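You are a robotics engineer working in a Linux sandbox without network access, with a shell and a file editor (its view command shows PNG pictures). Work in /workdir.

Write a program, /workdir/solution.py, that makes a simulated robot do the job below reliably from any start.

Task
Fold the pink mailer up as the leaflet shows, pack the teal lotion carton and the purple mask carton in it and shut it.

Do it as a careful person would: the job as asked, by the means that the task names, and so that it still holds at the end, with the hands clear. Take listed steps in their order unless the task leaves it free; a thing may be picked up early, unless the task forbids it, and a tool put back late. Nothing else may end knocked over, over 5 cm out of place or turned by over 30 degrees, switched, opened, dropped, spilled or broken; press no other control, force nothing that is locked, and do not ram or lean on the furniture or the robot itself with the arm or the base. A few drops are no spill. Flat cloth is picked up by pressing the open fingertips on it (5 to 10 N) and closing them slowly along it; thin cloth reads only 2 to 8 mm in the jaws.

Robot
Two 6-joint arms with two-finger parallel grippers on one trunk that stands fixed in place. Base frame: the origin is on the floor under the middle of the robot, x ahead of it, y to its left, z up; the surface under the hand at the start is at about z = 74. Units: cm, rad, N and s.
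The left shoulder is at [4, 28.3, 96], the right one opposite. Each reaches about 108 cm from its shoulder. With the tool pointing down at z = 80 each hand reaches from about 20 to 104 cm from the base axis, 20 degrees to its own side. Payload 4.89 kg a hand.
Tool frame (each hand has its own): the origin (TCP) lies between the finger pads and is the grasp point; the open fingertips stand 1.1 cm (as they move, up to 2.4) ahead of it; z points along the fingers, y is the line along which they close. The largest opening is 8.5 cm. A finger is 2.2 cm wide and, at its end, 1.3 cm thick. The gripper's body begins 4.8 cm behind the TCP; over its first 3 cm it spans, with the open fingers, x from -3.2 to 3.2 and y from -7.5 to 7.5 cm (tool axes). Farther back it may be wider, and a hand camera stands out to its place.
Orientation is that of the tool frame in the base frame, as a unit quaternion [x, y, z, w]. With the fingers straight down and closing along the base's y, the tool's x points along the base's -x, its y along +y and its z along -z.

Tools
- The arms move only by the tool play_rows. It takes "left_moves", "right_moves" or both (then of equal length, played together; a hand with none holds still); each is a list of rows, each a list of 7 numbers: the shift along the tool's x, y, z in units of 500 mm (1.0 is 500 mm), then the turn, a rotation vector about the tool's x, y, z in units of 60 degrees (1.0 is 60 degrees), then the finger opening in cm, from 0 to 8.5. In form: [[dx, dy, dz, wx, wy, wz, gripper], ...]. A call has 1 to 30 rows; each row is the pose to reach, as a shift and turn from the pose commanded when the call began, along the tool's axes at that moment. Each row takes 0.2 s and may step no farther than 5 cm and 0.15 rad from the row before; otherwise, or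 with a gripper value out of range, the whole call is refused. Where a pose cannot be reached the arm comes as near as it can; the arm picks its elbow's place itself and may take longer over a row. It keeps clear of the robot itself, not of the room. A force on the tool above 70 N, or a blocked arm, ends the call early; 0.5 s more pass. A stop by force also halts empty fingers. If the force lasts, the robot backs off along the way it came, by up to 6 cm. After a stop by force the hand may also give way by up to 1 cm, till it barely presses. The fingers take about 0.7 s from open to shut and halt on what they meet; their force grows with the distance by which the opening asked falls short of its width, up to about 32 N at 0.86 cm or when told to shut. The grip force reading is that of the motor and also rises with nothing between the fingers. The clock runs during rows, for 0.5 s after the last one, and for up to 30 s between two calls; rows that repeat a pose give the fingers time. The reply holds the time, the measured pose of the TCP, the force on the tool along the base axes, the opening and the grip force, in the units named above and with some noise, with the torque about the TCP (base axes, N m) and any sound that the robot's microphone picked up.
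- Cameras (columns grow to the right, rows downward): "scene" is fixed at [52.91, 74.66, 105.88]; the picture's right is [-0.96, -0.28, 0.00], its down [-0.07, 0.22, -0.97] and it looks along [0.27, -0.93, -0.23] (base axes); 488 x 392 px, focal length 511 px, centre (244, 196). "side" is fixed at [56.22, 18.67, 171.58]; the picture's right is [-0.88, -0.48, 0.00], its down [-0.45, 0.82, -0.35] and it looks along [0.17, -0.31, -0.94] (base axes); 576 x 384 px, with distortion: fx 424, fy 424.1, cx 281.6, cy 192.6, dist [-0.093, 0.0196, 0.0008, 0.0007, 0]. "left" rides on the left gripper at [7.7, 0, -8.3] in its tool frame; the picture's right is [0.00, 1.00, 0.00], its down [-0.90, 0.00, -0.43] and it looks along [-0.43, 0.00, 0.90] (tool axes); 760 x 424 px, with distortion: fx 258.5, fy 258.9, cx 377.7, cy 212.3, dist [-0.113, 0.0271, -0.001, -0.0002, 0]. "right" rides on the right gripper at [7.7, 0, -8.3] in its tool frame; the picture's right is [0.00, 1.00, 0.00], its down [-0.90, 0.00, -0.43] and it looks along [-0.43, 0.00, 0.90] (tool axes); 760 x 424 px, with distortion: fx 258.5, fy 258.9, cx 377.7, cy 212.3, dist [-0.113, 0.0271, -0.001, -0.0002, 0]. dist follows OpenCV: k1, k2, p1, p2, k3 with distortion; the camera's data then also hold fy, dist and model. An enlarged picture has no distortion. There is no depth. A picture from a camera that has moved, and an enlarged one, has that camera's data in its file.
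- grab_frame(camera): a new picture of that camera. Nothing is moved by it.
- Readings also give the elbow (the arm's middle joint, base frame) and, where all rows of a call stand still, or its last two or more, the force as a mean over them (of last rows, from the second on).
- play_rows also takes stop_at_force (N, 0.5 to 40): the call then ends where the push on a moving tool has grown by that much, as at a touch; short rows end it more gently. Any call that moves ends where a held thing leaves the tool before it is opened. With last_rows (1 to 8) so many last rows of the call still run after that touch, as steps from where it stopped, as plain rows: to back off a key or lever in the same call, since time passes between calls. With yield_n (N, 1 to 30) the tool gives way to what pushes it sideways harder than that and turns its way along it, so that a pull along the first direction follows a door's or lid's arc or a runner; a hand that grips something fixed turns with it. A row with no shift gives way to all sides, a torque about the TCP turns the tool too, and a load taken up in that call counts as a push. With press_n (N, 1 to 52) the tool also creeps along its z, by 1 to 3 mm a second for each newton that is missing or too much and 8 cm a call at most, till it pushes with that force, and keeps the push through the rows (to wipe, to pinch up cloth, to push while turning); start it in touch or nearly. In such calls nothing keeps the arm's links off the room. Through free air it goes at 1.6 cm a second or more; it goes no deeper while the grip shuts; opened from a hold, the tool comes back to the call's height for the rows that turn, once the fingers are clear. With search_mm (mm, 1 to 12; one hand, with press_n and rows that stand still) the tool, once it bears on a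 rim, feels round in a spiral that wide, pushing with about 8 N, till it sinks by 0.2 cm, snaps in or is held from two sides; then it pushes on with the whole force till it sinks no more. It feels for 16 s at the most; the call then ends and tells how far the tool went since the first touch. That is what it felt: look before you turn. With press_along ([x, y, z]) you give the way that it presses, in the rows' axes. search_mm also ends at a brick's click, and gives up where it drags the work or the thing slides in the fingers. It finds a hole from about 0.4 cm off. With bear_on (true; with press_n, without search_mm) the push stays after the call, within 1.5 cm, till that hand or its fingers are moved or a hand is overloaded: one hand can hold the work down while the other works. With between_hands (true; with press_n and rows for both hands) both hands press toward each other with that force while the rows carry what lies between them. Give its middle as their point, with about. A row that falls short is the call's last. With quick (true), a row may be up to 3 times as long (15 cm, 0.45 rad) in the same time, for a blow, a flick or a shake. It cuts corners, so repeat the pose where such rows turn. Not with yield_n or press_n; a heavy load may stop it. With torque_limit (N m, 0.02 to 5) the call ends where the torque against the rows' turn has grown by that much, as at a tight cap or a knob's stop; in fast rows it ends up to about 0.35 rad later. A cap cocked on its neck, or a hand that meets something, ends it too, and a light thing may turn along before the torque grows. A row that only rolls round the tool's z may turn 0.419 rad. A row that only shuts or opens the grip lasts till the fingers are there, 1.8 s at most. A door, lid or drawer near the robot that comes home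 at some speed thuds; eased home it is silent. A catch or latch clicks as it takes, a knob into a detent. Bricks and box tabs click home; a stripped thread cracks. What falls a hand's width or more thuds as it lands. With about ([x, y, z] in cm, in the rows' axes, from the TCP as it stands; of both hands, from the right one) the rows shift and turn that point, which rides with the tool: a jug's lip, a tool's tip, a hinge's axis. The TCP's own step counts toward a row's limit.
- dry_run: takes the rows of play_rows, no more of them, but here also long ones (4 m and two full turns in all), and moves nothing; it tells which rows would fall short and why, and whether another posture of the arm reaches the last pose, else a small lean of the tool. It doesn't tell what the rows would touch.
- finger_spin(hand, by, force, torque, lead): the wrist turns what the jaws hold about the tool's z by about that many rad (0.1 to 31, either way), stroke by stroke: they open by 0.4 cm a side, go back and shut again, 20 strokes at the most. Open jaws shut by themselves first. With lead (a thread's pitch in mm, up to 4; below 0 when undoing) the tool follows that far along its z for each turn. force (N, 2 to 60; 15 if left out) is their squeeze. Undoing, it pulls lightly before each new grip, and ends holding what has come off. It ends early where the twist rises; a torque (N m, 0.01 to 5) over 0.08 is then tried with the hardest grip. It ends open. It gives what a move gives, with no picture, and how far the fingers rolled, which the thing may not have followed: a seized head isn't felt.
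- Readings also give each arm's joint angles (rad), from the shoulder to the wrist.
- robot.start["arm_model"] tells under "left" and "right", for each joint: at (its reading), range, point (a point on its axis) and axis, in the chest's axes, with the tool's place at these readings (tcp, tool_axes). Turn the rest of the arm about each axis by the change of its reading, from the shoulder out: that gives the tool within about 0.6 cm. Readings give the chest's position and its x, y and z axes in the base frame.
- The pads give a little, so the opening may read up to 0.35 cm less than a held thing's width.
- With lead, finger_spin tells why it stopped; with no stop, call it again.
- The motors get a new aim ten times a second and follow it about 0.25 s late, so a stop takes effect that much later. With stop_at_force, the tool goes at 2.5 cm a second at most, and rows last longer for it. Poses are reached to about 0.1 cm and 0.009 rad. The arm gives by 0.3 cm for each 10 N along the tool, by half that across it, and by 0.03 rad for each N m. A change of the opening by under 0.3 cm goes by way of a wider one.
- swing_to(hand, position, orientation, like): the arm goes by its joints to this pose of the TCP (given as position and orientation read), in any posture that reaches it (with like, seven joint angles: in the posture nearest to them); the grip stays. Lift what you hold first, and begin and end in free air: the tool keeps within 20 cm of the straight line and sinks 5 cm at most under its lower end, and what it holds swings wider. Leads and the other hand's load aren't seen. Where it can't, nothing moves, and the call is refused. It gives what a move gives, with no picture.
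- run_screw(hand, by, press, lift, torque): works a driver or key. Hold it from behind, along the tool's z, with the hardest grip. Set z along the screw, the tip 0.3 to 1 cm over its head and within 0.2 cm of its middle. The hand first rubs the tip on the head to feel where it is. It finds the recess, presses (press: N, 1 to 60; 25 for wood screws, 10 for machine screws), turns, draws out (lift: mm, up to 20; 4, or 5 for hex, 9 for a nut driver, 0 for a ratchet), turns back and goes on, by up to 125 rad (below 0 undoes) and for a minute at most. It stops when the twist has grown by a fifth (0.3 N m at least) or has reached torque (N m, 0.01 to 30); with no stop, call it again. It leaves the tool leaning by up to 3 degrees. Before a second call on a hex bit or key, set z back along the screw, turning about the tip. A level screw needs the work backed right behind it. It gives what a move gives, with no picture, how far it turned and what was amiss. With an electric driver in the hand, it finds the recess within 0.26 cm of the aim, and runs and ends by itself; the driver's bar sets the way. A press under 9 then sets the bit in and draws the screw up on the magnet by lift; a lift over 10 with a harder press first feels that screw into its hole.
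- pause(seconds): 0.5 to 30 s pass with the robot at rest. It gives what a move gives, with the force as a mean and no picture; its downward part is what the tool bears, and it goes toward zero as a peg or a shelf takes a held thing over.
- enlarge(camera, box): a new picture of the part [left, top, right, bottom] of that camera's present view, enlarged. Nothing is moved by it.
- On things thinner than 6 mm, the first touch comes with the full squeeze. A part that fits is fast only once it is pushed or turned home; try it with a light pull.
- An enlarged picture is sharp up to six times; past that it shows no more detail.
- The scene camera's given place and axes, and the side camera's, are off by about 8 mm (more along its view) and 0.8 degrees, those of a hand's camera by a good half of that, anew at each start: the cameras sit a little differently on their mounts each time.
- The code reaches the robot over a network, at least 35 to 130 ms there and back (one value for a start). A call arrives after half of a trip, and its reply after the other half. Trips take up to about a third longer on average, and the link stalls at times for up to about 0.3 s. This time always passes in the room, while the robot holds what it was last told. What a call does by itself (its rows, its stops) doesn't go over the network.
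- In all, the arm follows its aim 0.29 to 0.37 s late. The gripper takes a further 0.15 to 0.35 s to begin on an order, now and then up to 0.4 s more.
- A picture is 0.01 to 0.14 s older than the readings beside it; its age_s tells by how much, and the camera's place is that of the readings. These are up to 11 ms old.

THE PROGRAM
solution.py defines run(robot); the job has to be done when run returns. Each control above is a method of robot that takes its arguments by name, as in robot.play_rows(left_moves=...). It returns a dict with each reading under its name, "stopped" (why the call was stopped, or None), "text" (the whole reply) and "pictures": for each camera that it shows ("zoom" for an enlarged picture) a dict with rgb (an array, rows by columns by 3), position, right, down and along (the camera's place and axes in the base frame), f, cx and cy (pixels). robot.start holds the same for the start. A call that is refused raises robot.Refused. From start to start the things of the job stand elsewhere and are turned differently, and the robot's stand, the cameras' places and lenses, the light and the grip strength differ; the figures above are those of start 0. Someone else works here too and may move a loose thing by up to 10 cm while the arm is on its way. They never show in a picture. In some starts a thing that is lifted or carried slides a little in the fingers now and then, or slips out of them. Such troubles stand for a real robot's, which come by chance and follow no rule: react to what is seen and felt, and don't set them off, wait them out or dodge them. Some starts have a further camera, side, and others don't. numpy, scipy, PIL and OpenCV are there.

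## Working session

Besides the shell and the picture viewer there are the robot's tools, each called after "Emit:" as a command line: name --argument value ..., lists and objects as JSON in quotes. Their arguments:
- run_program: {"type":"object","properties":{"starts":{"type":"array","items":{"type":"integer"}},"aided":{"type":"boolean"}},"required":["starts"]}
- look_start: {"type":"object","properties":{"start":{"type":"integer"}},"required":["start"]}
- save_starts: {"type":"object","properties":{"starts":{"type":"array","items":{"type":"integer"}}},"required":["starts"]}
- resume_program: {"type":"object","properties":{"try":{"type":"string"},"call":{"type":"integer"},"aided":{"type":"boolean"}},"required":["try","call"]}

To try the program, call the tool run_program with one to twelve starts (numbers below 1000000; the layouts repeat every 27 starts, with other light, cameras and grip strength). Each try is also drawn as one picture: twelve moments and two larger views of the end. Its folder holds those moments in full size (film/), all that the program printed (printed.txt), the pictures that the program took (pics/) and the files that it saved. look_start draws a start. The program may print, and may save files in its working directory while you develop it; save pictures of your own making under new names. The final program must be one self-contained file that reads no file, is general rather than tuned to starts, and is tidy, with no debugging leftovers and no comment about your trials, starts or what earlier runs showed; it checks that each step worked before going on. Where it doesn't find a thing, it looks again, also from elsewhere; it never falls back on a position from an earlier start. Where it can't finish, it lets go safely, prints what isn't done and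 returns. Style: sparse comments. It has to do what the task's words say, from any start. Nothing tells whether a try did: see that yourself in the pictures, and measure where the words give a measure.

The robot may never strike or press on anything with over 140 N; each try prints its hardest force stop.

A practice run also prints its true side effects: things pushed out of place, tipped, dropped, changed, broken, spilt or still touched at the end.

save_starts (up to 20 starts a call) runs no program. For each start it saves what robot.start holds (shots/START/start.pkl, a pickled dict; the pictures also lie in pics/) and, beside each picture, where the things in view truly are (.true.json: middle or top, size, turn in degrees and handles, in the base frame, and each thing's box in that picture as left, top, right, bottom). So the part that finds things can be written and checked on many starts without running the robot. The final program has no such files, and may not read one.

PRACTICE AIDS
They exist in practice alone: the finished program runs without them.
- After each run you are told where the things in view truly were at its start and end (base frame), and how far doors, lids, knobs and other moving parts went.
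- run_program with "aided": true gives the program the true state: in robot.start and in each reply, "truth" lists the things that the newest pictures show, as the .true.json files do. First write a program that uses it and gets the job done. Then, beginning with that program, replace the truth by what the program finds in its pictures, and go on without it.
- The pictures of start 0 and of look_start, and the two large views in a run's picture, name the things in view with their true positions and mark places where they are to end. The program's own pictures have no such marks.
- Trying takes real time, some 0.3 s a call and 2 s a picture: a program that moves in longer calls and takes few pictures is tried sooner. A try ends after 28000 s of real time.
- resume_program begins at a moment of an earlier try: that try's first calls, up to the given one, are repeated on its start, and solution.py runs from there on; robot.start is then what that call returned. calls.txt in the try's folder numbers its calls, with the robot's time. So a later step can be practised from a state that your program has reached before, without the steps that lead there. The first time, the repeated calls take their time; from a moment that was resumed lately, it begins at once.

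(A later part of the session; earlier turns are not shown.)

Emit:
run_program --starts '[229,256,202,233,260,206,261,180,153,264,238,270]' --aided true

```text
start 229: the program crashed; ended at 765 s after 417 calls; force stops 5, the hardest at 74 N; side effects: care box is still touched; care box front is still touched; care leaflet is still touched; picture: runs/076_start229/film.png
truly, at the start (base frame, cm): pink mailer middle [77.7, 0.2, 74.2], turned -127.0 degrees; teal lotion carton middle [69.3, 29.1, 74.9], turned -63.0 degrees; pink mailer inside top [78.0, -0.1, 74.4], turned -127.0 degrees; purple mask carton middle [77.3, -27.7, 74.9], turned -30.0 degrees; pink mailer left front ear middle [77.8, 13.6, 74.2], turned to -0.0 degrees (shut 90.0, open 0.0); pink mailer front wall middle [71.2, 5.1, 74.2], turned to 0.0 degrees (shut 90.0, open 0.0); tint tray middle [67.5, -69.0, 76.6], turned -90.0 degrees; teal colour bowl middle [65.3, -43.0, 76.6], turned 20.0 degrees; pink mailer left outer wall middle [84.9, 9.6, 74.2], turned to -0.6 degrees (shut 90.0, open 0.0); pink mailer left wall top middle [86.9, 12.3, 74.2], turned to 0.2 degrees (shut 90.0, open 0.0); pink mailer left inner wall middle [88.9, 15.0, 74.2], turned to 0.4 degrees (shut 90.0, open 0.0); clamp bar middle [73.0, 54.8, 75.4], turned 0.0 degrees; pink mailer right front ear middle [64.7, -3.5, 74.2], turned to 0.2 degrees (shut 90.0, open 0.0); clamp bar middle [73.0, 59.0, 75.4], turned 0.0 degrees; pink mailer left back ear middle [90.6, 3.8, 74.3], turned to -0.0 degrees (shut 90.0, open 0.0); bar rest middle [73.0, 59.0, 74.5], turned 0.0 degrees
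truly, at the end (base frame, cm): pink mailer middle [64.1, -2.0, 74.2], turned -135.0 degrees; teal lotion carton middle [69.3, 29.1, 74.9], turned -63.0 degrees; pink mailer inside top [64.4, -2.3, 74.4], turned -135.0 degrees; purple mask carton middle [77.1, -28.1, 74.9], turned -26.0 degrees; pink mailer front wall middle [60.3, 1.6, 77.3], turned to 89.0 degrees (shut 90.0, open 0.0); pink mailer right front ear middle [52.8, -6.0, 77.0], turned to 0.2 degrees (shut 90.0, open 0.0); pink mailer tuck flap middle [81.1, -18.7, 74.4], turned to 3.2 degrees (shut 90.0, open 0.0); pink mailer right outer wall middle [55.7, -10.5, 74.2], turned to 1.5 degrees (shut 90.0, open 0.0); pink mailer left lid wing middle [82.6, -6.3, 74.3], turned to -0.5 degrees (shut 90.0, open 0.0); pink mailer lid middle [75.7, -13.4, 74.2], turned to 0.1 degrees (shut 90.0, open 0.0); pink mailer right wall top middle [53.4, -12.9, 74.2], turned to -0.1 degrees (shut 90.0, open 0.0); pink mailer back wall middle [69.9, -7.7, 74.2], turned to -0.1 degrees (shut 90.0, open 0.0); pink mailer left front ear middle [67.9, 9.3, 77.3], turned to -0.1 degrees (shut 90.0, open 0.0); pink mailer right back ear middle [62.3, -15.3, 74.2], turned to 1.2 degrees (shut 90.0, open 0.0); pink mailer right inner wall middle [51.1, -15.2, 74.3], turned to -0.1 degrees (shut 90.0, open 0.0); pink mailer left outer wall middle [72.4, 6.5, 74.4], turned to 0.1 degrees (shut 90.0, open 0.0)
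truly, parts that move: pink mailer left front ear turns from 90 (shut) to 0 (open) degrees: -0 at the start, -0.2 to -0 on the way, -0.1 at the end; pink mailer front wall turns from 90 (shut) to 0 (open) degrees: 0 at the start, 0 to 101.2 on the way, 89 at the end; pink mailer left outer wall turns from 90 (shut) to 0 (open) degrees: -0.6 at the start, -1.1 to 0.5 on the way, 0.1 at the end; pink mailer left wall top turns from 90 (shut) to 0 (open) degrees: 0.2 at the start, -0.2 to 0.9 on the way, 0 at the end; pink mailer left inner wall turns from 90 (shut) to 0 (open) degrees: 0.4 at the start, 0.1 to 0.4 on the way, 0.1 at the end; pink mailer right front ear turns from 90 (shut) to 0 (open) degrees: 0.2 at the start, 0.2 to 0.4 on the way, 0.2 at the end; pink mailer left back ear turns from 90 (shut) to 0 (open) degrees: -0 at the start, -0.1 to 0.2 on the way, 0.1 at the end; pink mailer right inner wall turns from 90 (shut) to 0 (open) degrees: 0.1 at the start, -0.1 to 0.1 on the way, -0.1 at the end
call limit

start 256: the program crashed; ended at 762 s after 377 calls; force stops 5, the hardest at 70 N; side effects: care box front is still touched; care leaflet is still touched; picture: runs/076_start256/film.png
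truly, at the start (base frame, cm): pink mailer middle [77.7, 0.2, 74.2], turned -127.0 degrees; teal lotion carton middle [69.3, 29.1, 74.9], turned -63.0 degrees; pink mailer inside top [78.0, -0.1, 74.4], turned -127.0 degrees; purple mask carton middle [77.3, -27.7, 74.9], turned -30.0 degrees; pink mailer left front ear middle [77.8, 13.6, 74.2], turned to -0.0 degrees (shut 90.0, open 0.0); pink mailer right inner wall middle [66.4, -14.6, 74.2], turned to 0.1 degrees (shut 90.0, open 0.0); pink mailer right wall top middle [68.4, -12.0, 74.2], turned to 0.2 degrees (shut 90.0, open 0.0); teal colour bowl middle [65.3, -43.0, 76.6], turned 20.0 degrees; pink mailer front wall middle [71.2, 5.1, 74.2], turned to 0.0 degrees (shut 90.0, open 0.0); pink mailer right outer wall middle [70.5, -9.3, 74.2], turned to -0.2 degrees (shut 90.0, open 0.0); pink mailer left wall top middle [86.9, 12.3, 74.2], turned to 0.2 degrees (shut 90.0, open 0.0); pink mailer right front ear middle [64.7, -3.5, 74.2], turned to 0.2 degrees (shut 90.0, open 0.0); pink mailer left inner wall middle [88.9, 15.0, 74.2], turned to 0.4 degrees (shut 90.0, open 0.0); pink mailer left outer wall middle [84.9, 9.6, 74.2], turned to -0.7 degrees (shut 90.0, open 0.0); pink mailer right back ear middle [77.6, -13.3, 74.3], turned to -0.0 degrees (shut 90.0, open 0.0); clamp bar middle [73.0, 54.8, 75.4], turned 0.0 degrees
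truly, at the end (base frame, cm): pink mailer middle [64.0, -0.1, 74.2], turned -134.0 degrees; teal lotion carton middle [69.3, 29.1, 74.9], turned -63.0 degrees; pink mailer inside top [64.3, -0.4, 74.3], turned -134.0 degrees; purple mask carton middle [77.2, -27.9, 74.9], turned -28.0 degrees; pink mailer front wall middle [60.4, 3.3, 77.2], turned to 93.9 degrees (shut 90.0, open 0.0); pink mailer right front ear middle [53.0, -4.4, 77.0], turned to 0.2 degrees (shut 90.0, open 0.0); pink mailer tuck flap middle [81.2, -16.7, 74.3], turned to 3.2 degrees (shut 90.0, open 0.0); pink mailer right outer wall middle [55.8, -8.7, 74.2], turned to 0.8 degrees (shut 90.0, open 0.0); pink mailer left lid wing middle [82.6, -4.2, 74.2], turned to -0.2 degrees (shut 90.0, open 0.0); pink mailer lid middle [75.7, -11.4, 74.2], turned to -0.0 degrees (shut 90.0, open 0.0); pink mailer right wall top middle [53.4, -11.1, 74.2], turned to -0.1 degrees (shut 90.0, open 0.0); pink mailer back wall middle [69.9, -5.8, 74.2], turned to -0.1 degrees (shut 90.0, open 0.0); pink mailer left front ear middle [67.9, 11.1, 77.1], turned to -0.1 degrees (shut 90.0, open 0.0); pink mailer right back ear middle [62.4, -13.4, 74.2], turned to 1.1 degrees (shut 90.0, open 0.0); pink mailer right inner wall middle [51.1, -13.5, 74.2], turned to -0.1 degrees (shut 90.0, open 0.0); pink mailer left outer wall middle [72.3, 8.5, 74.2], turned to -0.4 degrees (shut 90.0, open 0.0)
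truly, parts that move: pink mailer left front ear turns from 90 (shut) to 0 (open) degrees: -0 at the start, -0.2 to -0 on the way, -0.1 at the end; pink mailer right inner wall turns from 90 (shut) to 0 (open) degrees: 0.1 at the start, -0.1 to 0.1 on the way, -0.1 at the end; pink mailer right wall top turns from 90 (shut) to 0 (open) degrees: 0.2 at the start, -0.1 to 0.2 on the way, -0.1 at the end; pink mailer front wall turns from 90 (shut) to 0 (open) degrees: 0 at the start, 0 to 100.6 on the way, 93.9 at the end; pink mailer right outer wall turns from 90 (shut) to 0 (open) degrees: -0.2 at the start, -0.8 to 1.4 on the way, 0.8 at the end; pink mailer left wall top turns from 90 (shut) to 0 (open) degrees: 0.2 at the start, -0.2 to 0.9 on the way, -0 at the end; pink mailer right front ear turns from 90 (shut) to 0 (open) degrees: 0.2 at the start, 0.2 to 0.5 on the way, 0.2 at the end; pink mailer left inner wall turns from 90 (shut) to 0 (open) degrees: 0.4 at the start, 0.1 to 0.4 on the way, 0.1 at the end
call limit

start 202: the program crashed; ended at 761 s after 404 calls; force stops 6, the hardest at 75 N; side effects: care box is still touched; care box front is still touched; care leaflet is still touched; picture: runs/076_start202/film.png
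truly, at the start (base frame, cm): pink mailer middle [77.7, 0.2, 74.2], turned -127.0 degrees; teal lotion carton middle [69.3, 29.1, 74.9], turned -63.0 degrees; pink mailer inside top [78.0, -0.1, 74.4], turned -127.0 degrees; purple mask carton middle [77.3, -27.7, 74.9], turned -30.0 degrees; pink mailer right inner wall middle [66.4, -14.6, 74.2], turned to 0.1 degrees (shut 90.0, open 0.0); teal colour bowl middle [65.3, -43.0, 76.6], turned 20.0 degrees; pink mailer right wall top middle [68.4, -12.0, 74.2], turned to 0.2 degrees (shut 90.0, open 0.0); pink mailer right outer wall middle [70.5, -9.3, 74.2], turned to -0.2 degrees (shut 90.0, open 0.0); pink mailer right back ear middle [77.6, -13.3, 74.3], turned to -0.0 degrees (shut 90.0, open 0.0); pink mailer right front ear middle [64.7, -3.5, 74.2], turned to 0.2 degrees (shut 90.0, open 0.0); pink colour bowl middle [82.3, -44.0, 76.6], turned -20.0 degrees; pink mailer right lid wing middle [84.6, -17.6, 74.3], turned to -0.0 degrees (shut 90.0, open 0.0); pink mailer front wall middle [71.2, 5.1, 74.2], turned to 0.0 degrees (shut 90.0, open 0.0); pink mailer left front ear middle [77.8, 13.6, 74.2], turned to -0.0 degrees (shut 90.0, open 0.0)
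truly, at the end (base frame, cm): pink mailer middle [62.8, -2.8, 74.2], turned -134.0 degrees; teal lotion carton middle [69.3, 29.1, 74.9], turned -63.0 degrees; pink mailer inside top [63.1, -3.1, 74.4], turned -134.0 degrees; purple mask carton middle [76.9, -28.6, 74.9], turned -21.0 degrees; pink mailer front wall middle [59.1, 0.7, 77.2], turned to 90.5 degrees (shut 90.0, open 0.0); pink mailer tuck flap middle [80.1, -19.3, 74.5], turned to 2.1 degrees (shut 90.0, open 0.0); pink mailer right front ear middle [51.7, -7.1, 77.0], turned to 0.2 degrees (shut 90.0, open 0.0); pink mailer right outer wall middle [54.6, -11.4, 74.2], turned to 0.7 degrees (shut 90.0, open 0.0); pink mailer lid middle [74.6, -14.0, 74.3], turned to 0.4 degrees (shut 90.0, open 0.0); pink mailer left lid wing middle [81.5, -6.9, 74.4], turned to -0.4 degrees (shut 90.0, open 0.0); pink mailer left front ear middle [66.5, 8.5, 77.2], turned to -0.1 degrees (shut 90.0, open 0.0); pink mailer back wall middle [68.8, -8.5, 74.2], turned to 0.2 degrees (shut 90.0, open 0.0); pink mailer right wall top middle [52.3, -13.9, 74.2], turned to -0.1 degrees (shut 90.0, open 0.0); pink mailer left outer wall middle [71.1, 5.8, 74.3], turned to 0.0 degrees (shut 90.0, open 0.0); pink mailer right back ear middle [61.3, -16.2, 74.2], turned to 1.1 degrees (shut 90.0, open 0.0); pink mailer right inner wall middle [50.0, -16.3, 74.2], turned to -0.1 degrees (shut 90.0, open 0.0)
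truly, parts that move: pink mailer right inner wall turns from 90 (shut) to 0 (open) degrees: 0.1 at the start, -0.2 to 0.1 on the way, -0.1 at the end; pink mailer right wall top turns from 90 (shut) to 0 (open) degrees: 0.2 at the start, -0.2 to 0.2 on the way, -0.1 at the end; pink mailer right outer wall turns from 90 (shut) to 0 (open) degrees: -0.2 at the start, -0.7 to 1.7 on the way, 0.7 at the end; pink mailer right back ear turns from 90 (shut) to 0 (open) degrees: -0 at the start, -0.1 to 1.3 on the way, 1.1 at the end; pink mailer right front ear turns from 90 (shut) to 0 (open) degrees: 0.2 at the start, 0.2 to 0.5 on the way, 0.2 at the end; pink mailer right lid wing turns from 90 (shut) to 0 (open) degrees: -0 at the start, -0 to 1.1 on the way, 1 at the end; pink mailer front wall turns from 90 (shut) to 0 (open) degrees: 0 at the start, 0 to 100.8 on the way, 90.5 at the end; pink mailer left front ear turns from 90 (shut) to 0 (open) degrees: -0 at the start, -0.2 to -0 on the way, -0.1 at the end
call limit

start 233: the program crashed; ended at 761 s after 555 calls; force stops 7, the hardest at 76 N; side effects: none; picture: runs/076_start233/film.png
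truly, at the start (base frame, cm): pink mailer middle [79.0, 14.4, 74.3], turned -81.0 degrees; teal lotion carton middle [70.0, 39.8, 74.9], turned -93.0 degrees; pink mailer inside top [79.4, 14.5, 74.4], turned -81.0 degrees; purple mask carton middle [67.3, -12.7, 74.9], turned -46.0 degrees; pink mailer left front ear middle [69.4, 23.8, 74.3], turned to -0.0 degrees (shut 90.0, open 0.0); pink mailer left inner wall middle [76.1, 32.8, 74.3], turned to -0.0 degrees (shut 90.0, open 0.0); pink mailer left wall top middle [76.6, 29.5, 74.3], turned to -0.1 degrees (shut 90.0, open 0.0); pink mailer left outer wall middle [77.1, 26.2, 74.3], turned to -0.4 degrees (shut 90.0, open 0.0); pink mailer right front ear middle [72.6, 2.5, 74.2], turned to 0.1 degrees (shut 90.0, open 0.0); teal colour bowl middle [70.3, -38.0, 76.6], turned 20.0 degrees; pink mailer front wall middle [70.9, 13.1, 74.2], turned to 0.0 degrees (shut 90.0, open 0.0); pink mailer right inner wall middle [81.8, -4.0, 74.2], turned to -0.0 degrees (shut 90.0, open 0.0); pink mailer right wall top middle [81.3, -0.7, 74.2], turned to -0.0 degrees (shut 90.0, open 0.0); pink mailer left back ear middle [85.3, 26.2, 74.4], turned to -0.0 degrees (shut 90.0, open 0.0); pink mailer right outer wall middle [80.8, 2.6, 74.2], turned to -0.0 degrees (shut 90.0, open 0.0); clamp bar middle [78.0, 59.8, 75.4], turned 0.0 degrees
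truly, at the end (base frame, cm): pink mailer middle [65.6, 10.0, 74.2], turned -79.0 degrees; teal lotion carton middle [70.3, 48.3, 74.9], turned 180.0 degrees; pink mailer inside top [66.0, 10.1, 74.3], turned -79.0 degrees; purple mask carton middle [69.8, -28.0, 74.9], turned 0.0 degrees; clamp bar middle [78.0, 59.8, 75.4], turned 0.0 degrees; clamp bar middle [78.0, 64.0, 75.4], turned 0.0 degrees; bar rest middle [78.0, 64.0, 74.5], turned 0.0 degrees; clamp bar middle [78.0, 68.2, 75.4], turned 0.0 degrees; pink mailer left inner wall middle [61.9, 28.3, 74.2], turned to -0.0 degrees (shut 90.0, open 0.0); pink mailer right front ear middle [59.9, -2.1, 74.9], turned to 0.2 degrees (shut 90.0, open 0.0); pink mailer right inner wall middle [69.2, -8.2, 74.2], turned to 0.1 degrees (shut 90.0, open 0.0); pink mailer left wall top middle [62.5, 25.0, 74.2], turned to -0.0 degrees (shut 90.0, open 0.0); pink mailer right wall top middle [68.6, -4.9, 74.2], turned to -0.1 degrees (shut 90.0, open 0.0); pink mailer left back ear middle [71.3, 22.2, 74.2], turned to 1.0 degrees (shut 90.0, open 0.0); pink mailer right outer wall middle [67.9, -1.6, 74.2], turned to 0.0 degrees (shut 90.0, open 0.0); pink mailer left lid wing middle [79.5, 23.0, 74.2], turned to 0.9 degrees (shut 90.0, open 0.0)
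truly, parts that move: pink mailer left front ear turns from 90 (shut) to 0 (open) degrees: -0 at the start, -0 to 0.4 on the way, 0.2 at the end; pink mailer left inner wall turns from 90 (shut) to 0 (open) degrees: -0 at the start, -0.1 to 0.1 on the way, -0 at the end; pink mailer left wall top turns from 90 (shut) to 0 (open) degrees: -0.1 at the start, -0.2 to 0.2 on the way, -0 at the end; pink mailer left outer wall turns from 90 (shut) to 0 (open) degrees: -0.4 at the start, -0.9 to 1 on the way, 0 at the end; pink mailer right front ear turns from 90 (shut) to 0 (open) degrees: 0.1 at the start, 0.1 to 0.4 on the way, 0.2 at the end; pink mailer front wall turns from 90 (shut) to 0 (open) degrees: 0 at the start, 0 to 105 on the way, 15.5 at the end; pink mailer right inner wall turns from 90 (shut) to 0 (open) degrees: -0 at the start, -0 to 0.5 on the way, 0.1 at the end; pink mailer right wall top turns from 90 (shut) to 0 (open) degrees: -0 at the start, -0.2 to 0.3 on the way, -0.1 at the end
call limit

start 260: the program crashed; ended at 762 s after 542 calls; force stops 4, the hardest at 76 N; side effects: care box is still touched; care box front is still touched; picture: runs/076_start260/film.png
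truly, at the start (base frame, cm): pink mailer middle [79.0, 14.4, 74.3], turned -81.0 degrees; teal lotion carton middle [70.0, 39.8, 74.9], turned -93.0 degrees; pink mailer inside top [79.4, 14.5, 74.4], turned -81.0 degrees; purple mask carton middle [67.3, -12.7, 74.9], turned -46.0 degrees; pink mailer right front ear middle [72.6, 2.5, 74.2], turned to 0.1 degrees (shut 90.0, open 0.0); pink mailer right inner wall middle [81.8, -4.0, 74.2], turned to -0.0 degrees (shut 90.0, open 0.0); pink mailer right wall top middle [81.3, -0.7, 74.2], turned to -0.0 degrees (shut 90.0, open 0.0); pink mailer left front ear middle [69.4, 23.8, 74.3], turned to -0.0 degrees (shut 90.0, open 0.0); pink mailer right outer wall middle [80.8, 2.6, 74.2], turned to -0.0 degrees (shut 90.0, open 0.0); pink mailer front wall middle [70.9, 13.1, 74.2], turned to 0.0 degrees (shut 90.0, open 0.0); teal colour bowl middle [70.3, -38.0, 76.6], turned 20.0 degrees; pink mailer left inner wall middle [76.1, 32.8, 74.3], turned to -0.0 degrees (shut 90.0, open 0.0); pink mailer left wall top middle [76.6, 29.5, 74.3], turned to -0.1 degrees (shut 90.0, open 0.0); pink mailer left outer wall middle [77.1, 26.2, 74.3], turned to -0.4 degrees (shut 90.0, open 0.0); pink mailer right back ear middle [88.6, 5.0, 74.3], turned to -0.0 degrees (shut 90.0, open 0.0); pink mailer left back ear middle [85.3, 26.2, 74.4], turned to -0.0 degrees (shut 90.0, open 0.0)
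truly, at the end (base frame, cm): pink mailer middle [56.7, 10.3, 74.1], turned -79.0 degrees; teal lotion carton middle [70.2, 43.9, 74.9], turned 180.0 degrees; pink mailer inside top [57.1, 10.4, 74.3], turned -79.0 degrees; purple mask carton middle [69.7, -28.1, 74.9], turned 0.0 degrees; pink mailer front wall middle [52.1, 9.5, 77.1], turned to 100.1 degrees (shut 90.0, open 0.0); pink mailer left front ear middle [50.1, 20.0, 76.9], turned to 0.2 degrees (shut 90.0, open 0.0); pink mailer tuck flap middle [80.2, 14.7, 74.3], turned to -0.4 degrees (shut 90.0, open 0.0); pink mailer left outer wall middle [54.5, 22.0, 74.2], turned to 0.5 degrees (shut 90.0, open 0.0); pink mailer right lid wing middle [74.5, 3.6, 74.3], turned to 0.0 degrees (shut 90.0, open 0.0); pink mailer left wall top middle [53.9, 25.4, 74.2], turned to 0.1 degrees (shut 90.0, open 0.0); pink mailer back wall middle [64.8, 11.8, 74.2], turned to -0.2 degrees (shut 90.0, open 0.0); pink mailer right front ear middle [54.1, -1.1, 77.0], turned to -0.2 degrees (shut 90.0, open 0.0); pink mailer lid middle [72.7, 13.3, 74.2], turned to 0.1 degrees (shut 90.0, open 0.0); pink mailer left back ear middle [62.6, 22.4, 74.2], turned to 0.9 degrees (shut 90.0, open 0.0); pink mailer right outer wall middle [58.9, -1.4, 74.2], turned to 0.1 degrees (shut 90.0, open 0.0); pink mailer left inner wall middle [53.3, 28.6, 74.2], turned to -0.0 degrees (shut 90.0, open 0.0)
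truly, parts that move: pink mailer right front ear turns from 90 (shut) to 0 (open) degrees: 0.1 at the start, -0.4 to 0.4 on the way, -0.2 at the end; pink mailer right inner wall turns from 90 (shut) to 0 (open) degrees: -0 at the start, -0.2 to 0.5 on the way, -0.1 at the end; pink mailer right wall top turns from 90 (shut) to 0 (open) degrees: -0 at the start, -0.2 to 0.7 on the way, -0.1 at the end; pink mailer left front ear turns from 90 (shut) to 0 (open) degrees: -0 at the start, -0 to 0.4 on the way, 0.2 at the end; pink mailer right outer wall turns from 90 (shut) to 0 (open) degrees: -0 at the start, -1.1 to 1.5 on the way, 0.1 at the end; pink mailer front wall turns from 90 (shut) to 0 (open) degrees: 0 at the start, 0 to 113 on the way, 100.1 at the end; pink mailer left inner wall turns from 90 (shut) to 0 (open) degrees: -0 at the start, -0.1 to 0.1 on the way, -0 at the end; pink mailer left wall top turns from 90 (shut) to 0 (open) degrees: -0.1 at the start, -0.2 to 0.1 on the way, 0.1 at the end
call limit

start 206: the program crashed; ended at 761 s after 504 calls; force stops 3, the hardest at 77 N; side effects: care box is still touched; care box front is still touched; care leaflet is still touched; picture: runs/076_start206/film.png
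truly, at the start (base frame, cm): pink mailer middle [79.0, 14.4, 74.3], turned -81.0 degrees; teal lotion carton middle [70.0, 39.8, 74.9], turned -93.0 degrees; pink mailer inside top [79.4, 14.5, 74.4], turned -81.0 degrees; purple mask carton middle [67.3, -12.7, 74.9], turned -46.0 degrees; pink mailer left front ear middle [69.4, 23.8, 74.3], turned to -0.0 degrees (shut 90.0, open 0.0); pink mailer left inner wall middle [76.1, 32.8, 74.3], turned to -0.0 degrees (shut 90.0, open 0.0); pink mailer right front ear middle [72.6, 2.5, 74.2], turned to 0.1 degrees (shut 90.0, open 0.0); pink mailer left wall top middle [76.6, 29.5, 74.3], turned to -0.1 degrees (shut 90.0, open 0.0); pink mailer left outer wall middle [77.1, 26.2, 74.3], turned to -0.4 degrees (shut 90.0, open 0.0); pink mailer front wall middle [70.9, 13.1, 74.2], turned to 0.0 degrees (shut 90.0, open 0.0); pink mailer right inner wall middle [81.8, -4.0, 74.2], turned to -0.0 degrees (shut 90.0, open 0.0); pink mailer right wall top middle [81.3, -0.7, 74.2], turned to -0.0 degrees (shut 90.0, open 0.0); pink mailer right outer wall middle [80.8, 2.6, 74.2], turned to -0.0 degrees (shut 90.0, open 0.0); clamp bar middle [78.0, 59.8, 75.4], turned 0.0 degrees; pink mailer left back ear middle [85.3, 26.2, 74.4], turned to -0.0 degrees (shut 90.0, open 0.0); clamp bar middle [78.0, 64.0, 75.4], turned 0.0 degrees
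truly, at the end (base frame, cm): pink mailer middle [68.8, 9.5, 74.2], turned -76.0 degrees; teal lotion carton middle [70.4, 44.0, 74.9], turned -180.0 degrees; pink mailer inside top [69.2, 9.5, 74.4], turned -76.0 degrees; purple mask carton middle [69.6, -28.1, 74.9], turned 0.0 degrees; pink mailer front wall middle [64.0, 8.3, 77.2], turned to 95.1 degrees (shut 90.0, open 0.0); pink mailer tuck flap middle [92.0, 15.1, 75.0], turned to -1.5 degrees (shut 90.0, open 0.0); pink mailer left front ear middle [61.5, 18.8, 77.0], turned to 0.2 degrees (shut 90.0, open 0.0); pink mailer right lid wing middle [86.9, 3.6, 74.8], turned to 0.5 degrees (shut 90.0, open 0.0); pink mailer left outer wall middle [66.0, 21.0, 74.2], turned to 1.1 degrees (shut 90.0, open 0.0); pink mailer lid middle [84.5, 13.3, 74.7], turned to 0.4 degrees (shut 90.0, open 0.0); pink mailer left wall top middle [65.2, 24.3, 74.3], turned to -0.2 degrees (shut 90.0, open 0.0); pink mailer back wall middle [76.8, 11.4, 74.4], turned to 1.6 degrees (shut 90.0, open 0.0); pink mailer right front ear middle [66.5, -2.1, 77.1], turned to 0.2 degrees (shut 90.0, open 0.0); pink mailer left back ear middle [74.1, 21.8, 74.4], turned to 1.0 degrees (shut 90.0, open 0.0); pink mailer left inner wall middle [64.4, 27.5, 74.3], turned to -0.1 degrees (shut 90.0, open 0.0); pink mailer right outer wall middle [71.6, -2.1, 74.2], turned to 0.1 degrees (shut 90.0, open 0.0)
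truly, parts that move: pink mailer left front ear turns from 90 (shut) to 0 (open) degrees: -0 at the start, -0 to 0.4 on the way, 0.2 at the end; pink mailer left inner wall turns from 90 (shut) to 0 (open) degrees: -0 at the start, -0.1 to -0 on the way, -0.1 at the end; pink mailer right front ear turns from 90 (shut) to 0 (open) degrees: 0.1 at the start, 0.1 to 0.4 on the way, 0.2 at the end; pink mailer left wall top turns from 90 (shut) to 0 (open) degrees: -0.1 at the start, -0.3 to -0.1 on the way, -0.2 at the end; pink mailer left outer wall turns from 90 (shut) to 0 (open) degrees: -0.4 at the start, -1.2 to 1.1 on the way, 1.1 at the end; pink mailer front wall turns from 90 (shut) to 0 (open) degrees: 0 at the start, 0 to 103.6 on the way, 95.1 at the end; pink mailer right inner wall turns from 90 (shut) to 0 (open) degrees: -0 at the start, -0 to 0.5 on the way, 0.3 at the end; pink mailer right wall top turns from 90 (shut) to 0 (open) degrees: -0 at the start, -0 to 0.3 on the way, 0.1 at the end
call limit

start 261: the program crashed; ended at 766 s after 496 calls; force stops 8, the hardest at 76 N; side effects: care box front is still touched; care box left front ear is still touched; care leaflet is still touched; picture: runs/076_start261/film.png
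truly, at the start (base frame, cm): pink mailer middle [79.7, -14.8, 74.3], turned -17.0 degrees; teal lotion carton middle [72.8, 18.6, 74.9], turned -29.0 degrees; pink mailer inside top [79.8, -14.4, 74.4], turned -17.0 degrees; purple mask carton middle [70.1, -33.6, 74.9], turned -5.0 degrees; teal colour bowl middle [65.3, -48.0, 76.6], turned 20.0 degrees; pink mailer left front ear middle [67.1, -19.4, 74.2], turned to 0.0 degrees (shut 90.0, open 0.0); pink colour bowl middle [82.3, -49.0, 76.6], turned -20.0 degrees; pink mailer front wall middle [77.3, -22.6, 74.2], turned to 0.6 degrees (shut 90.0, open 0.0); pink mailer right front ear middle [87.6, -25.7, 74.2], turned to 0.0 degrees (shut 90.0, open 0.0); pink mailer left outer wall middle [68.3, -11.4, 74.3], turned to -0.0 degrees (shut 90.0, open 0.0); pink mailer left lid wing middle [75.0, 3.6, 74.5], turned to -0.0 degrees (shut 90.0, open 0.0); pink mailer left wall top middle [65.1, -10.4, 74.3], turned to -0.0 degrees (shut 90.0, open 0.0); pink mailer left inner wall middle [61.9, -9.4, 74.3], turned to -0.0 degrees (shut 90.0, open 0.0); pink mailer left back ear middle [71.8, -4.0, 74.4], turned to -0.0 degrees (shut 90.0, open 0.0); pink mailer right outer wall middle [91.1, -18.3, 74.2], turned to -0.3 degrees (shut 90.0, open 0.0); pink mailer right wall top middle [94.3, -19.3, 74.2], turned to 1.2 degrees (shut 90.0, open 0.0)
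truly, at the end (base frame, cm): pink mailer middle [68.8, -10.7, 74.2], turned -20.0 degrees; teal lotion carton middle [67.3, 26.0, 74.9], turned 0.0 degrees; pink mailer inside top [68.9, -10.3, 74.3], turned -20.0 degrees; purple mask carton middle [70.1, -33.6, 74.9], turned -5.0 degrees; pink mailer left front ear middle [58.2, -15.4, 76.4], turned to 94.9 degrees (shut 90.0, open 0.0); pink mailer left outer wall middle [57.6, -6.6, 74.2], turned to 0.4 degrees (shut 90.0, open 0.0); pink mailer front wall middle [66.0, -18.4, 74.2], turned to -1.2 degrees (shut 90.0, open 0.0); pink mailer right inner wall middle [86.2, -17.1, 74.3], turned to 1.6 degrees (shut 90.0, open 0.0); pink mailer right wall top middle [83.1, -16.0, 74.2], turned to 0.8 degrees (shut 90.0, open 0.0); pink mailer left wall top middle [54.5, -5.4, 74.2], turned to -0.4 degrees (shut 90.0, open 0.0); pink mailer right back ear middle [81.7, -6.9, 74.2], turned to 0.8 degrees (shut 90.0, open 0.0); pink mailer right outer wall middle [80.0, -14.8, 74.2], turned to -0.0 degrees (shut 90.0, open 0.0); pink mailer left inner wall middle [51.4, -4.3, 74.2], turned to -0.3 degrees (shut 90.0, open 0.0); pink mailer right lid wing middle [83.7, 1.1, 74.2], turned to 0.5 degrees (shut 90.0, open 0.0); pink mailer left back ear middle [61.5, 0.6, 74.2], turned to 0.8 degrees (shut 90.0, open 0.0); pink mailer back wall middle [71.6, -3.0, 74.2], turned to 0.4 degrees (shut 90.0, open 0.0)
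truly, parts that move: pink mailer left front ear turns from 90 (shut) to 0 (open) degrees: 0 at the start, 0 to 100.5 on the way, 94.9 at the end; pink mailer front wall turns from 90 (shut) to 0 (open) degrees: 0.6 at the start, -1.9 to 1.4 on the way, -1.2 at the end; pink mailer right front ear turns from 90 (shut) to 0 (open) degrees: 0 at the start, 0 to 1.9 on the way, 0.4 at the end; pink mailer left outer wall turns from 90 (shut) to 0 (open) degrees: -0 at the start, -0.4 to 1.5 on the way, 0.4 at the end; pink mailer left lid wing turns from 90 (shut) to 0 (open) degrees: -0 at the start, -0.2 to -0 on the way, -0.2 at the end; pink mailer left wall top turns from 90 (shut) to 0 (open) degrees: -0 at the start, -0.5 to -0 on the way, -0.4 at the end; pink mailer left inner wall turns from 90 (shut) to 0 (open) degrees: -0 at the start, -0.3 to -0 on the way, -0.3 at the end; pink mailer left back ear turns from 90 (shut) to 0 (open) degrees: -0 at the start, -0 to 1.1 on the way, 0.8 at the end
call limit

start 180: the program crashed; ended at 761 s after 467 calls; force stops 1, the hardest at 70 N; side effects: care box front is still touched; care box left front ear is still touched; care leaflet is still touched; picture: runs/076_start180/film.png
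truly, at the start (base frame, cm): pink mailer middle [79.7, -14.8, 74.3], turned -17.0 degrees; teal lotion carton middle [72.8, 18.6, 74.9], turned -29.0 degrees; pink mailer inside top [79.8, -14.4, 74.4], turned -17.0 degrees; purple mask carton middle [70.1, -33.6, 74.9], turned -5.0 degrees; pink mailer left lid wing middle [75.0, 3.6, 74.5], turned to -0.0 degrees (shut 90.0, open 0.0); teal colour bowl middle [65.3, -48.0, 76.6], turned 20.0 degrees; pink mailer left back ear middle [71.8, -4.0, 74.4], turned to -0.0 degrees (shut 90.0, open 0.0); pink mailer left front ear middle [67.1, -19.4, 74.2], turned to 0.0 degrees (shut 90.0, open 0.0); pink mailer front wall middle [77.3, -22.6, 74.2], turned to 0.6 degrees (shut 90.0, open 0.0); pink mailer tuck flap middle [86.7, 8.0, 74.5], turned to -0.0 degrees (shut 90.0, open 0.0); pink colour bowl middle [82.3, -49.0, 76.6], turned -20.0 degrees; pink mailer lid middle [84.4, 0.7, 74.5], turned to -0.0 degrees (shut 90.0, open 0.0); pink mailer left inner wall middle [61.9, -9.4, 74.3], turned to -0.0 degrees (shut 90.0, open 0.0); pink mailer left wall top middle [65.1, -10.4, 74.3], turned to -0.0 degrees (shut 90.0, open 0.0); pink mailer left outer wall middle [68.3, -11.4, 74.3], turned to -0.0 degrees (shut 90.0, open 0.0); pink mailer back wall middle [82.1, -7.0, 74.4], turned to -0.4 degrees (shut 90.0, open 0.0)
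truly, at the end (base frame, cm): pink mailer middle [67.9, -10.2, 74.2], turned -18.0 degrees; teal lotion carton middle [67.3, 26.0, 74.9], turned 0.0 degrees; pink mailer inside top [68.0, -9.8, 74.3], turned -18.0 degrees; purple mask carton middle [70.1, -33.6, 74.9], turned -5.0 degrees; pink mailer left front ear middle [57.3, -15.2, 76.4], turned to 88.9 degrees (shut 90.0, open 0.0); pink mailer right inner wall middle [85.6, -15.9, 74.4], turned to 0.7 degrees (shut 90.0, open 0.0); pink mailer left outer wall middle [56.6, -6.5, 74.2], turned to 0.5 degrees (shut 90.0, open 0.0); pink mailer right wall top middle [82.5, -14.9, 74.2], turned to 0.4 degrees (shut 90.0, open 0.0); pink mailer front wall middle [65.4, -17.9, 74.1], turned to -0.0 degrees (shut 90.0, open 0.0); pink mailer left wall top middle [53.4, -5.5, 74.2], turned to -0.3 degrees (shut 90.0, open 0.0); pink mailer right outer wall middle [79.2, -13.8, 74.2], turned to 0.8 degrees (shut 90.0, open 0.0); pink mailer right back ear middle [80.6, -5.8, 74.2], turned to 1.0 degrees (shut 90.0, open 0.0); pink mailer left inner wall middle [50.2, -4.4, 74.2], turned to -0.1 degrees (shut 90.0, open 0.0); pink mailer left back ear middle [60.2, 0.8, 74.2], turned to 0.9 degrees (shut 90.0, open 0.0); pink mailer right front ear middle [75.7, -21.1, 74.2], turned to 0.7 degrees (shut 90.0, open 0.0); pink mailer right lid wing middle [82.4, 2.2, 74.2], turned to 1.0 degrees (shut 90.0, open 0.0)
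truly, parts that move: pink mailer left lid wing turns from 90 (shut) to 0 (open) degrees: -0 at the start, -0.1 to 0.2 on the way, 0.2 at the end; pink mailer left back ear turns from 90 (shut) to 0 (open) degrees: -0 at the start, -0 to 0.9 on the way, 0.9 at the end; pink mailer left front ear turns from 90 (shut) to 0 (open) degrees: 0 at the start, 0 to 100.7 on the way, 88.9 at the end; pink mailer front wall turns from 90 (shut) to 0 (open) degrees: 0.6 at the start, -1.7 to 1.2 on the way, -0 at the end; pink mailer tuck flap turns from 90 (shut) to 0 (open) degrees: -0 at the start, -0 to 0.6 on the way, 0.4 at the end; pink mailer lid turns from 90 (shut) to 0 (open) degrees: -0 at the start, -0.5 to 1.5 on the way, 0 at the end; pink mailer left inner wall turns from 90 (shut) to 0 (open) degrees: -0 at the start, -0.1 to -0 on the way, -0.1 at the end; pink mailer left wall top turns from 90 (shut) to 0 (open) degrees: -0 at the start, -0.3 to -0 on the way, -0.3 at the end
call limit

start 153: the program crashed; ended at 761 s after 550 calls; force stops 14, the hardest at 74 N; side effects: none; picture: runs/076_start153/film.png
truly, at the start (base frame, cm): pink mailer middle [79.7, -14.8, 74.3], turned -17.0 degrees; teal lotion carton middle [72.8, 18.6, 74.9], turned -29.0 degrees; pink mailer inside top [79.8, -14.4, 74.4], turned -17.0 degrees; purple mask carton middle [70.1, -33.6, 74.9], turned -5.0 degrees; teal colour bowl middle [65.3, -48.0, 76.6], turned 20.0 degrees; pink mailer left lid wing middle [75.0, 3.6, 74.5], turned to -0.0 degrees (shut 90.0, open 0.0); pink colour bowl middle [82.3, -49.0, 76.6], turned -20.0 degrees; pink mailer left inner wall middle [61.9, -9.4, 74.3], turned to -0.0 degrees (shut 90.0, open 0.0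); pink mailer left back ear middle [71.8, -4.0, 74.4], turned to -0.0 degrees (shut 90.0, open 0.0); pink mailer left wall top middle [65.1, -10.4, 74.3], turned to -0.0 degrees (shut 90.0, open 0.0); pink mailer left outer wall middle [68.3, -11.4, 74.3], turned to -0.0 degrees (shut 90.0, open 0.0); pink mailer tuck flap middle [86.7, 8.0, 74.5], turned to -0.0 degrees (shut 90.0, open 0.0); pink mailer left front ear middle [67.1, -19.4, 74.2], turned to 0.0 degrees (shut 90.0, open 0.0); pink mailer lid middle [84.4, 0.7, 74.5], turned to -0.0 degrees (shut 90.0, open 0.0); pink mailer front wall middle [77.3, -22.6, 74.2], turned to 0.6 degrees (shut 90.0, open 0.0); tint tray middle [67.5, -74.0, 76.6], turned -90.0 degrees
truly, at the end (base frame, cm): pink mailer middle [66.1, -10.7, 74.3], turned -15.0 degrees; teal lotion carton middle [67.3, 26.0, 74.9], turned 0.0 degrees; pink mailer inside top [66.2, -10.3, 74.4], turned -15.0 degrees; purple mask carton middle [70.1, -33.6, 74.9], turned -5.0 degrees; pink mailer left front ear middle [54.7, -15.9, 76.3], turned to 57.8 degrees (shut 90.0, open 0.0); pink mailer front wall middle [64.0, -18.6, 74.4], turned to -0.7 degrees (shut 90.0, open 0.0); pink mailer left outer wall middle [54.6, -7.6, 74.3], turned to -0.1 degrees (shut 90.0, open 0.0); pink mailer left wall top middle [51.3, -6.7, 74.3], turned to -0.2 degrees (shut 90.0, open 0.0); pink mailer left lid wing middle [60.7, 7.6, 74.2], turned to 0.8 degrees (shut 90.0, open 0.0); pink mailer left inner wall middle [48.2, -5.9, 74.3], turned to -0.3 degrees (shut 90.0, open 0.0); pink mailer right front ear middle [74.4, -21.3, 74.3], turned to 0.2 degrees (shut 90.0, open 0.0); teal colour bowl middle [65.3, -48.0, 76.6], turned 20.0 degrees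; pink mailer tuck flap middle [72.3, 12.4, 74.2], turned to 0.2 degrees (shut 90.0, open 0.0); pink mailer left back ear middle [57.8, -0.1, 74.2], turned to 0.9 degrees (shut 90.0, open 0.0); pink mailer lid middle [70.3, 5.0, 74.2], turned to 0.1 degrees (shut 90.0, open 0.0); pink mailer right outer wall middle [77.6, -13.8, 74.2], turned to 0.1 degrees (shut 90.0, open 0.0)
truly, parts that move: pink mailer left lid wing turns from 90 (shut) to 0 (open) degrees: -0 at the start, -0.1 to 0.8 on the way, 0.8 at the end; pink mailer left inner wall turns from 90 (shut) to 0 (open) degrees: -0 at the start, -0.4 to -0 on the way, -0.3 at the end; pink mailer left back ear turns from 90 (shut) to 0 (open) degrees: -0 at the start, -0 to 1.4 on the way, 0.9 at the end; pink mailer left wall top turns from 90 (shut) to 0 (open) degrees: -0 at the start, -0.4 to -0 on the way, -0.2 at the end; pink mailer left outer wall turns from 90 (shut) to 0 (open) degrees: -0 at the start, -0.4 to 2.1 on the way, -0.1 at the end; pink mailer tuck flap turns from 90 (shut) to 0 (open) degrees: -0 at the start, -0 to 0.6 on the way, 0.2 at the end; pink mailer left front ear turns from 90 (shut) to 0 (open) degrees: 0 at the start, 0 to 102.2 on the way, 57.8 at the end; pink mailer lid turns from 90 (shut) to 0 (open) degrees: -0 at the start, -0.5 to 1.6 on the way, 0.1 at the end
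call limit

start 264: the program ran to its end; ended at 466 s after 405 calls; force stops 16, the hardest at 70 N; side effects: none; picture: runs/076_start264/film.png
truly, at the start (base frame, cm): pink mailer middle [79.9, -11.4, 74.2], turned -42.0 degrees; teal lotion carton middle [74.8, 21.8, 74.9], turned 128.0 degrees; pink mailer inside top [80.2, -11.1, 74.4], turned -42.0 degrees; purple mask carton middle [84.3, -35.9, 74.9], turned 76.0 degrees; pink mailer left inner wall middle [66.0, 0.9, 74.3], turned to 0.1 degrees (shut 90.0, open 0.0); pink mailer left wall top middle [68.5, -1.2, 74.3], turned to 0.0 degrees (shut 90.0, open 0.0); pink mailer left outer wall middle [71.0, -3.5, 74.2], turned to 0.1 degrees (shut 90.0, open 0.0); pink mailer left back ear middle [77.2, 1.8, 74.3], turned to -0.0 degrees (shut 90.0, open 0.0); pink mailer left front ear middle [66.5, -10.3, 74.2], turned to 0.2 degrees (shut 90.0, open 0.0); pink mailer front wall middle [74.5, -17.5, 74.2], turned to 0.6 degrees (shut 90.0, open 0.0); pink mailer left lid wing middle [83.3, 7.3, 74.2], turned to -0.0 degrees (shut 90.0, open 0.0); teal colour bowl middle [70.3, -53.0, 76.6], turned 20.0 degrees; pink mailer right front ear middle [82.6, -24.6, 74.2], turned to 0.3 degrees (shut 90.0, open 0.0); pink mailer back wall middle [85.4, -5.3, 74.3], turned to -0.9 degrees (shut 90.0, open 0.0); pink mailer lid middle [90.7, 0.7, 74.2], turned to -0.3 degrees (shut 90.0, open 0.0); pink mailer tuck flap middle [95.8, 6.5, 74.1], turned to 0.5 degrees (shut 90.0, open 0.0)
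truly, at the end (base frame, cm): pink mailer middle [74.0, 0.1, 74.2], turned 89.0 degrees; teal lotion carton middle [76.2, 28.0, 74.9], turned -180.0 degrees; pink mailer inside top [73.6, 0.1, 74.3], turned 89.0 degrees; purple mask carton middle [82.0, -40.0, 74.9], turned 0.0 degrees; pink mailer right lid wing middle [68.5, 10.1, 85.2], turned to 1.0 degrees (shut 90.0, open 0.0); pink mailer left lid wing middle [68.3, -9.8, 85.2], turned to 0.7 degrees (shut 90.0, open 0.0); pink mailer right back ear middle [68.3, 10.9, 77.0], turned to -12.8 degrees (shut 90.0, open 0.0); pink mailer tuck flap middle [68.2, 0.2, 92.9], turned to 1.1 degrees (shut 90.0, open 0.0); pink mailer left back ear middle [68.1, -10.5, 77.0], turned to -12.8 degrees (shut 90.0, open 0.0); pink mailer right inner wall middle [74.2, 18.7, 74.2], turned to 0.1 degrees (shut 90.0, open 0.0); pink mailer left inner wall middle [73.7, -18.5, 74.2], turned to 0.2 degrees (shut 90.0, open 0.0); pink mailer lid middle [68.4, 0.2, 85.2], turned to 0.7 degrees (shut 90.0, open 0.0); pink mailer right wall top middle [74.2, 15.4, 74.2], turned to 1.1 degrees (shut 90.0, open 0.0); pink mailer left wall top middle [73.8, -15.2, 74.2], turned to -0.2 degrees (shut 90.0, open 0.0); pink mailer right outer wall middle [74.1, 12.0, 74.2], turned to -0.0 degrees (shut 90.0, open 0.0); pink mailer left outer wall middle [73.8, -11.8, 74.2], turned to 0.2 degrees (shut 90.0, open 0.0)
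truly, parts that move: pink mailer left inner wall turns from 90 (shut) to 0 (open) degrees: 0.1 at the start, -0.5 to 0.2 on the way, 0.2 at the end; pink mailer left wall top turns from 90 (shut) to 0 (open) degrees: 0 at the start, -0.7 to 0.7 on the way, -0.2 at the end; pink mailer left outer wall turns from 90 (shut) to 0 (open) degrees: 0.1 at the start, -0.6 to 0.5 on the way, 0.2 at the end; pink mailer left back ear turns from 90 (shut) to 0 (open) degrees: -0 at the start, -27.8 to 1.3 on the way, -12.8 at the end; pink mailer left front ear turns from 90 (shut) to 0 (open) degrees: 0.2 at the start, -1 to 99.7 on the way, 15.5 at the end; pink mailer front wall turns from 90 (shut) to 0 (open) degrees: 0.6 at the start, -0.5 to 0.9 on the way, 0.1 at the end; pink mailer left lid wing turns from 90 (shut) to 0 (open) degrees: -0 at the start, -0.2 to 1.3 on the way, 0.7 at the end; pink mailer right front ear turns from 90 (shut) to 0 (open) degrees: 0.3 at the start, 0.3 to 2.1 on the way, 1.1 at the end
free the blank from the leaflet: the leaflet is out of reach
free the blank from the leaflet: the leaflet is out of reach
The mailer is folded, packed and shut.

start 238: the program ran to its end; ended at 452 s after 265 calls; force stops 1, the hardest at 70 N; side effects: none; picture: runs/076_start238/film.png
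truly, at the start (base frame, cm): pink mailer middle [75.1, 1.2, 74.2], turned -69.0 degrees; teal lotion carton middle [72.1, 31.4, 74.9], turned 124.0 degrees; pink mailer inside top [75.5, 1.4, 74.4], turned -69.0 degrees; purple mask carton middle [84.4, -27.0, 74.9], turned 89.0 degrees; pink mailer left inner wall middle [68.6, 18.6, 74.2], turned to -0.0 degrees (shut 90.0, open 0.0); pink mailer left wall top middle [69.7, 15.6, 74.2], turned to 0.0 degrees (shut 90.0, open 0.0); pink mailer left outer wall middle [70.9, 12.4, 74.1], turned to 0.7 degrees (shut 90.0, open 0.0); clamp bar middle [73.0, 44.8, 75.4], turned 0.0 degrees; pink mailer left back ear middle [78.8, 14.1, 74.2], turned to 0.9 degrees (shut 90.0, open 0.0); pink mailer left front ear middle [63.8, 8.5, 74.2], turned to 0.7 degrees (shut 90.0, open 0.0); clamp bar middle [73.0, 49.0, 75.4], turned 0.0 degrees; pink mailer left lid wing middle [86.8, 16.2, 74.2], turned to -0.0 degrees (shut 90.0, open 0.0); bar rest middle [73.0, 49.0, 74.5], turned 0.0 degrees; clamp bar middle [73.0, 53.2, 75.4], turned 0.0 degrees; teal colour bowl middle [65.3, -53.0, 76.6], turned 20.0 degrees; pink mailer back wall middle [82.8, 4.1, 74.2], turned to -0.0 degrees (shut 90.0, open 0.0)
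truly, at the end (base frame, cm): pink mailer middle [74.3, -0.3, 74.1], turned 88.0 degrees; teal lotion carton middle [72.1, 31.4, 74.9], turned 124.0 degrees; pink mailer inside top [73.9, -0.3, 74.3], turned 88.0 degrees; purple mask carton middle [80.2, -33.9, 74.9], turned -180.0 degrees; pink mailer left lid wing middle [68.8, -10.1, 85.2], turned to 1.0 degrees (shut 90.0, open 0.0); pink mailer right lid wing middle [69.3, 9.8, 85.3], turned to 0.4 degrees (shut 90.0, open 0.0); pink mailer right back ear middle [68.7, 10.5, 77.0], turned to -18.3 degrees (shut 90.0, open 0.0); pink mailer left back ear middle [68.1, -10.8, 77.0], turned to -18.3 degrees (shut 90.0, open 0.0); pink mailer tuck flap middle [69.2, -0.2, 92.9], turned to 1.3 degrees (shut 90.0, open 0.0); pink mailer left inner wall middle [73.8, -18.9, 74.2], turned to 0.1 degrees (shut 90.0, open 0.0); pink mailer right inner wall middle [74.8, 18.3, 74.2], turned to 0.1 degrees (shut 90.0, open 0.0); pink mailer lid middle [69.1, -0.2, 85.2], turned to 1.1 degrees (shut 90.0, open 0.0); pink mailer left wall top middle [73.8, -15.6, 74.2], turned to -0.1 degrees (shut 90.0, open 0.0); pink mailer right wall top middle [74.7, 15.0, 74.2], turned to 1.3 degrees (shut 90.0, open 0.0); pink mailer left outer wall middle [73.9, -12.2, 74.2], turned to 0.1 degrees (shut 90.0, open 0.0); pink mailer right outer wall middle [74.6, 11.6, 74.1], turned to -0.0 degrees (shut 90.0, open 0.0)
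truly, parts that move: pink mailer left inner wall turns from 90 (shut) to 0 (open) degrees: -0 at the start, -0 to 0.5 on the way, 0.1 at the end; pink mailer left wall top turns from 90 (shut) to 0 (open) degrees: 0 at the start, -0.4 to 0.9 on the way, -0.1 at the end; pink mailer left outer wall turns from 90 (shut) to 0 (open) degrees: 0.7 at the start, -0.4 to 2 on the way, 0.1 at the end; pink mailer left back ear turns from 90 (shut) to 0 (open) degrees: 0.9 at the start, -39 to 1.2 on the way, -18.3 at the end; pink mailer left front ear turns from 90 (shut) to 0 (open) degrees: 0.7 at the start, 0.7 to 1.2 on the way, 1.1 at the end; pink mailer left lid wing turns from 90 (shut) to 0 (open) degrees: -0 at the start, -0 to 1 on the way, 1 at the end; pink mailer back wall turns from 90 (shut) to 0 (open) degrees: -0 at the start, -1.2 to 151.1 on the way, 89.2 at the end; pink mailer right front ear turns from 90 (shut) to 0 (open) degrees: -0 at the start, -0 to 1 on the way, 0.8 at the end
The mailer is folded, packed and shut.

start 270: the program ran to its end; ended at 333 s after 194 calls; force stops 0; side effects: none; picture: runs/076_start270/film.png
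truly, at the start (base frame, cm): pink mailer middle [77.7, -6.1, 74.3], turned -59.0 degrees; teal lotion carton middle [76.9, 20.4, 74.9], turned -165.0 degrees; pink mailer inside top [78.0, -5.9, 74.4], turned -59.0 degrees; purple mask carton middle [69.4, -35.1, 74.9], turned -21.0 degrees; teal colour bowl middle [70.3, -53.0, 76.6], turned 20.0 degrees; pink mailer right front ear middle [76.4, -19.4, 74.4], turned to -0.0 degrees (shut 90.0, open 0.0); pink mailer front wall middle [70.7, -10.3, 74.3], turned to 0.0 degrees (shut 90.0, open 0.0); clamp bar middle [78.0, 53.2, 75.4], turned 0.0 degrees; clamp bar middle [78.0, 49.0, 75.4], turned 0.0 degrees; bar rest middle [78.0, 49.0, 74.5], turned 0.0 degrees; pink mailer left front ear middle [65.2, -1.0, 74.2], turned to 0.9 degrees (shut 90.0, open 0.0); clamp bar middle [78.0, 44.8, 75.4], turned 0.0 degrees; pink mailer right outer wall middle [83.8, -16.3, 74.4], turned to -0.6 degrees (shut 90.0, open 0.0); pink mailer right wall top middle [85.6, -19.2, 74.4], turned to -0.2 degrees (shut 90.0, open 0.0); shade board middle [78.0, 72.0, 75.9], turned -90.0 degrees
truly, at the end (base frame, cm): pink mailer middle [73.6, 0.0, 74.2], turned 85.0 degrees; teal lotion carton middle [76.4, 28.1, 74.9], turned 180.0 degrees; pink mailer inside top [73.2, 0.0, 74.3], turned 85.0 degrees; purple mask carton middle [69.8, -39.9, 74.9], turned 0.0 degrees; pink mailer left lid wing middle [66.9, -9.4, 85.2], turned to 1.0 degrees (shut 90.0, open 0.0); pink mailer right lid wing middle [68.8, 10.4, 85.2], turned to 0.9 degrees (shut 90.0, open 0.0); pink mailer left back ear middle [66.9, -10.1, 77.0], turned to -10.7 degrees (shut 90.0, open 0.0); pink mailer tuck flap middle [67.5, 0.6, 92.9], turned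 to 1.0 degrees (shut 90.0, open 0.0); pink mailer left inner wall middle [71.9, -18.5, 74.2], turned to 0.1 degrees (shut 90.0, open 0.0); pink mailer right back ear middle [68.9, 11.2, 77.0], turned to -10.7 degrees (shut 90.0, open 0.0); pink mailer left wall top middle [72.2, -15.2, 74.2], turned to 1.2 degrees (shut 90.0, open 0.0); pink mailer lid middle [67.9, 0.5, 85.2], turned to 0.6 degrees (shut 90.0, open 0.0); pink mailer left outer wall middle [72.5, -11.9, 74.1], turned to -0.0 degrees (shut 90.0, open 0.0); pink mailer right inner wall middle [75.4, 18.5, 74.2], turned to 0.1 degrees (shut 90.0, open 0.0); pink mailer right wall top middle [75.1, 15.2, 74.2], turned to -0.1 degrees (shut 90.0, open 0.0); pink mailer right outer wall middle [74.8, 11.8, 74.2], turned to 0.2 degrees (shut 90.0, open 0.0)
truly, parts that move: pink mailer right front ear turns from 90 (shut) to 0 (open) degrees: -0 at the start, -0 to 0.4 on the way, 0.4 at the end; pink mailer front wall turns from 90 (shut) to 0 (open) degrees: 0 at the start, 0 to 99.4 on the way, 15.2 at the end; pink mailer left front ear turns from 90 (shut) to 0 (open) degrees: 0.9 at the start, 0.7 to 0.9 on the way, 0.7 at the end; pink mailer right outer wall turns from 90 (shut) to 0 (open) degrees: -0.6 at the start, -1.7 to 0.2 on the way, 0.2 at the end; pink mailer right wall top turns from 90 (shut) to 0 (open) degrees: -0.2 at the start, -0.2 to 0.5 on the way, -0.1 at the end; pink mailer left inner wall turns from 90 (shut) to 0 (open) degrees: 0 at the start, 0 to 0.3 on the way, 0.1 at the end; pink mailer left wall top turns from 90 (shut) to 0 (open) degrees: 0.1 at the start, -0.2 to 1.2 on the way, 1.2 at the end; pink mailer left outer wall turns from 90 (shut) to 0 (open) degrees: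 0.7 at the start, -0.5 to 0.8 on the way, -0 at the end
The mailer is folded, packed and shut.
```

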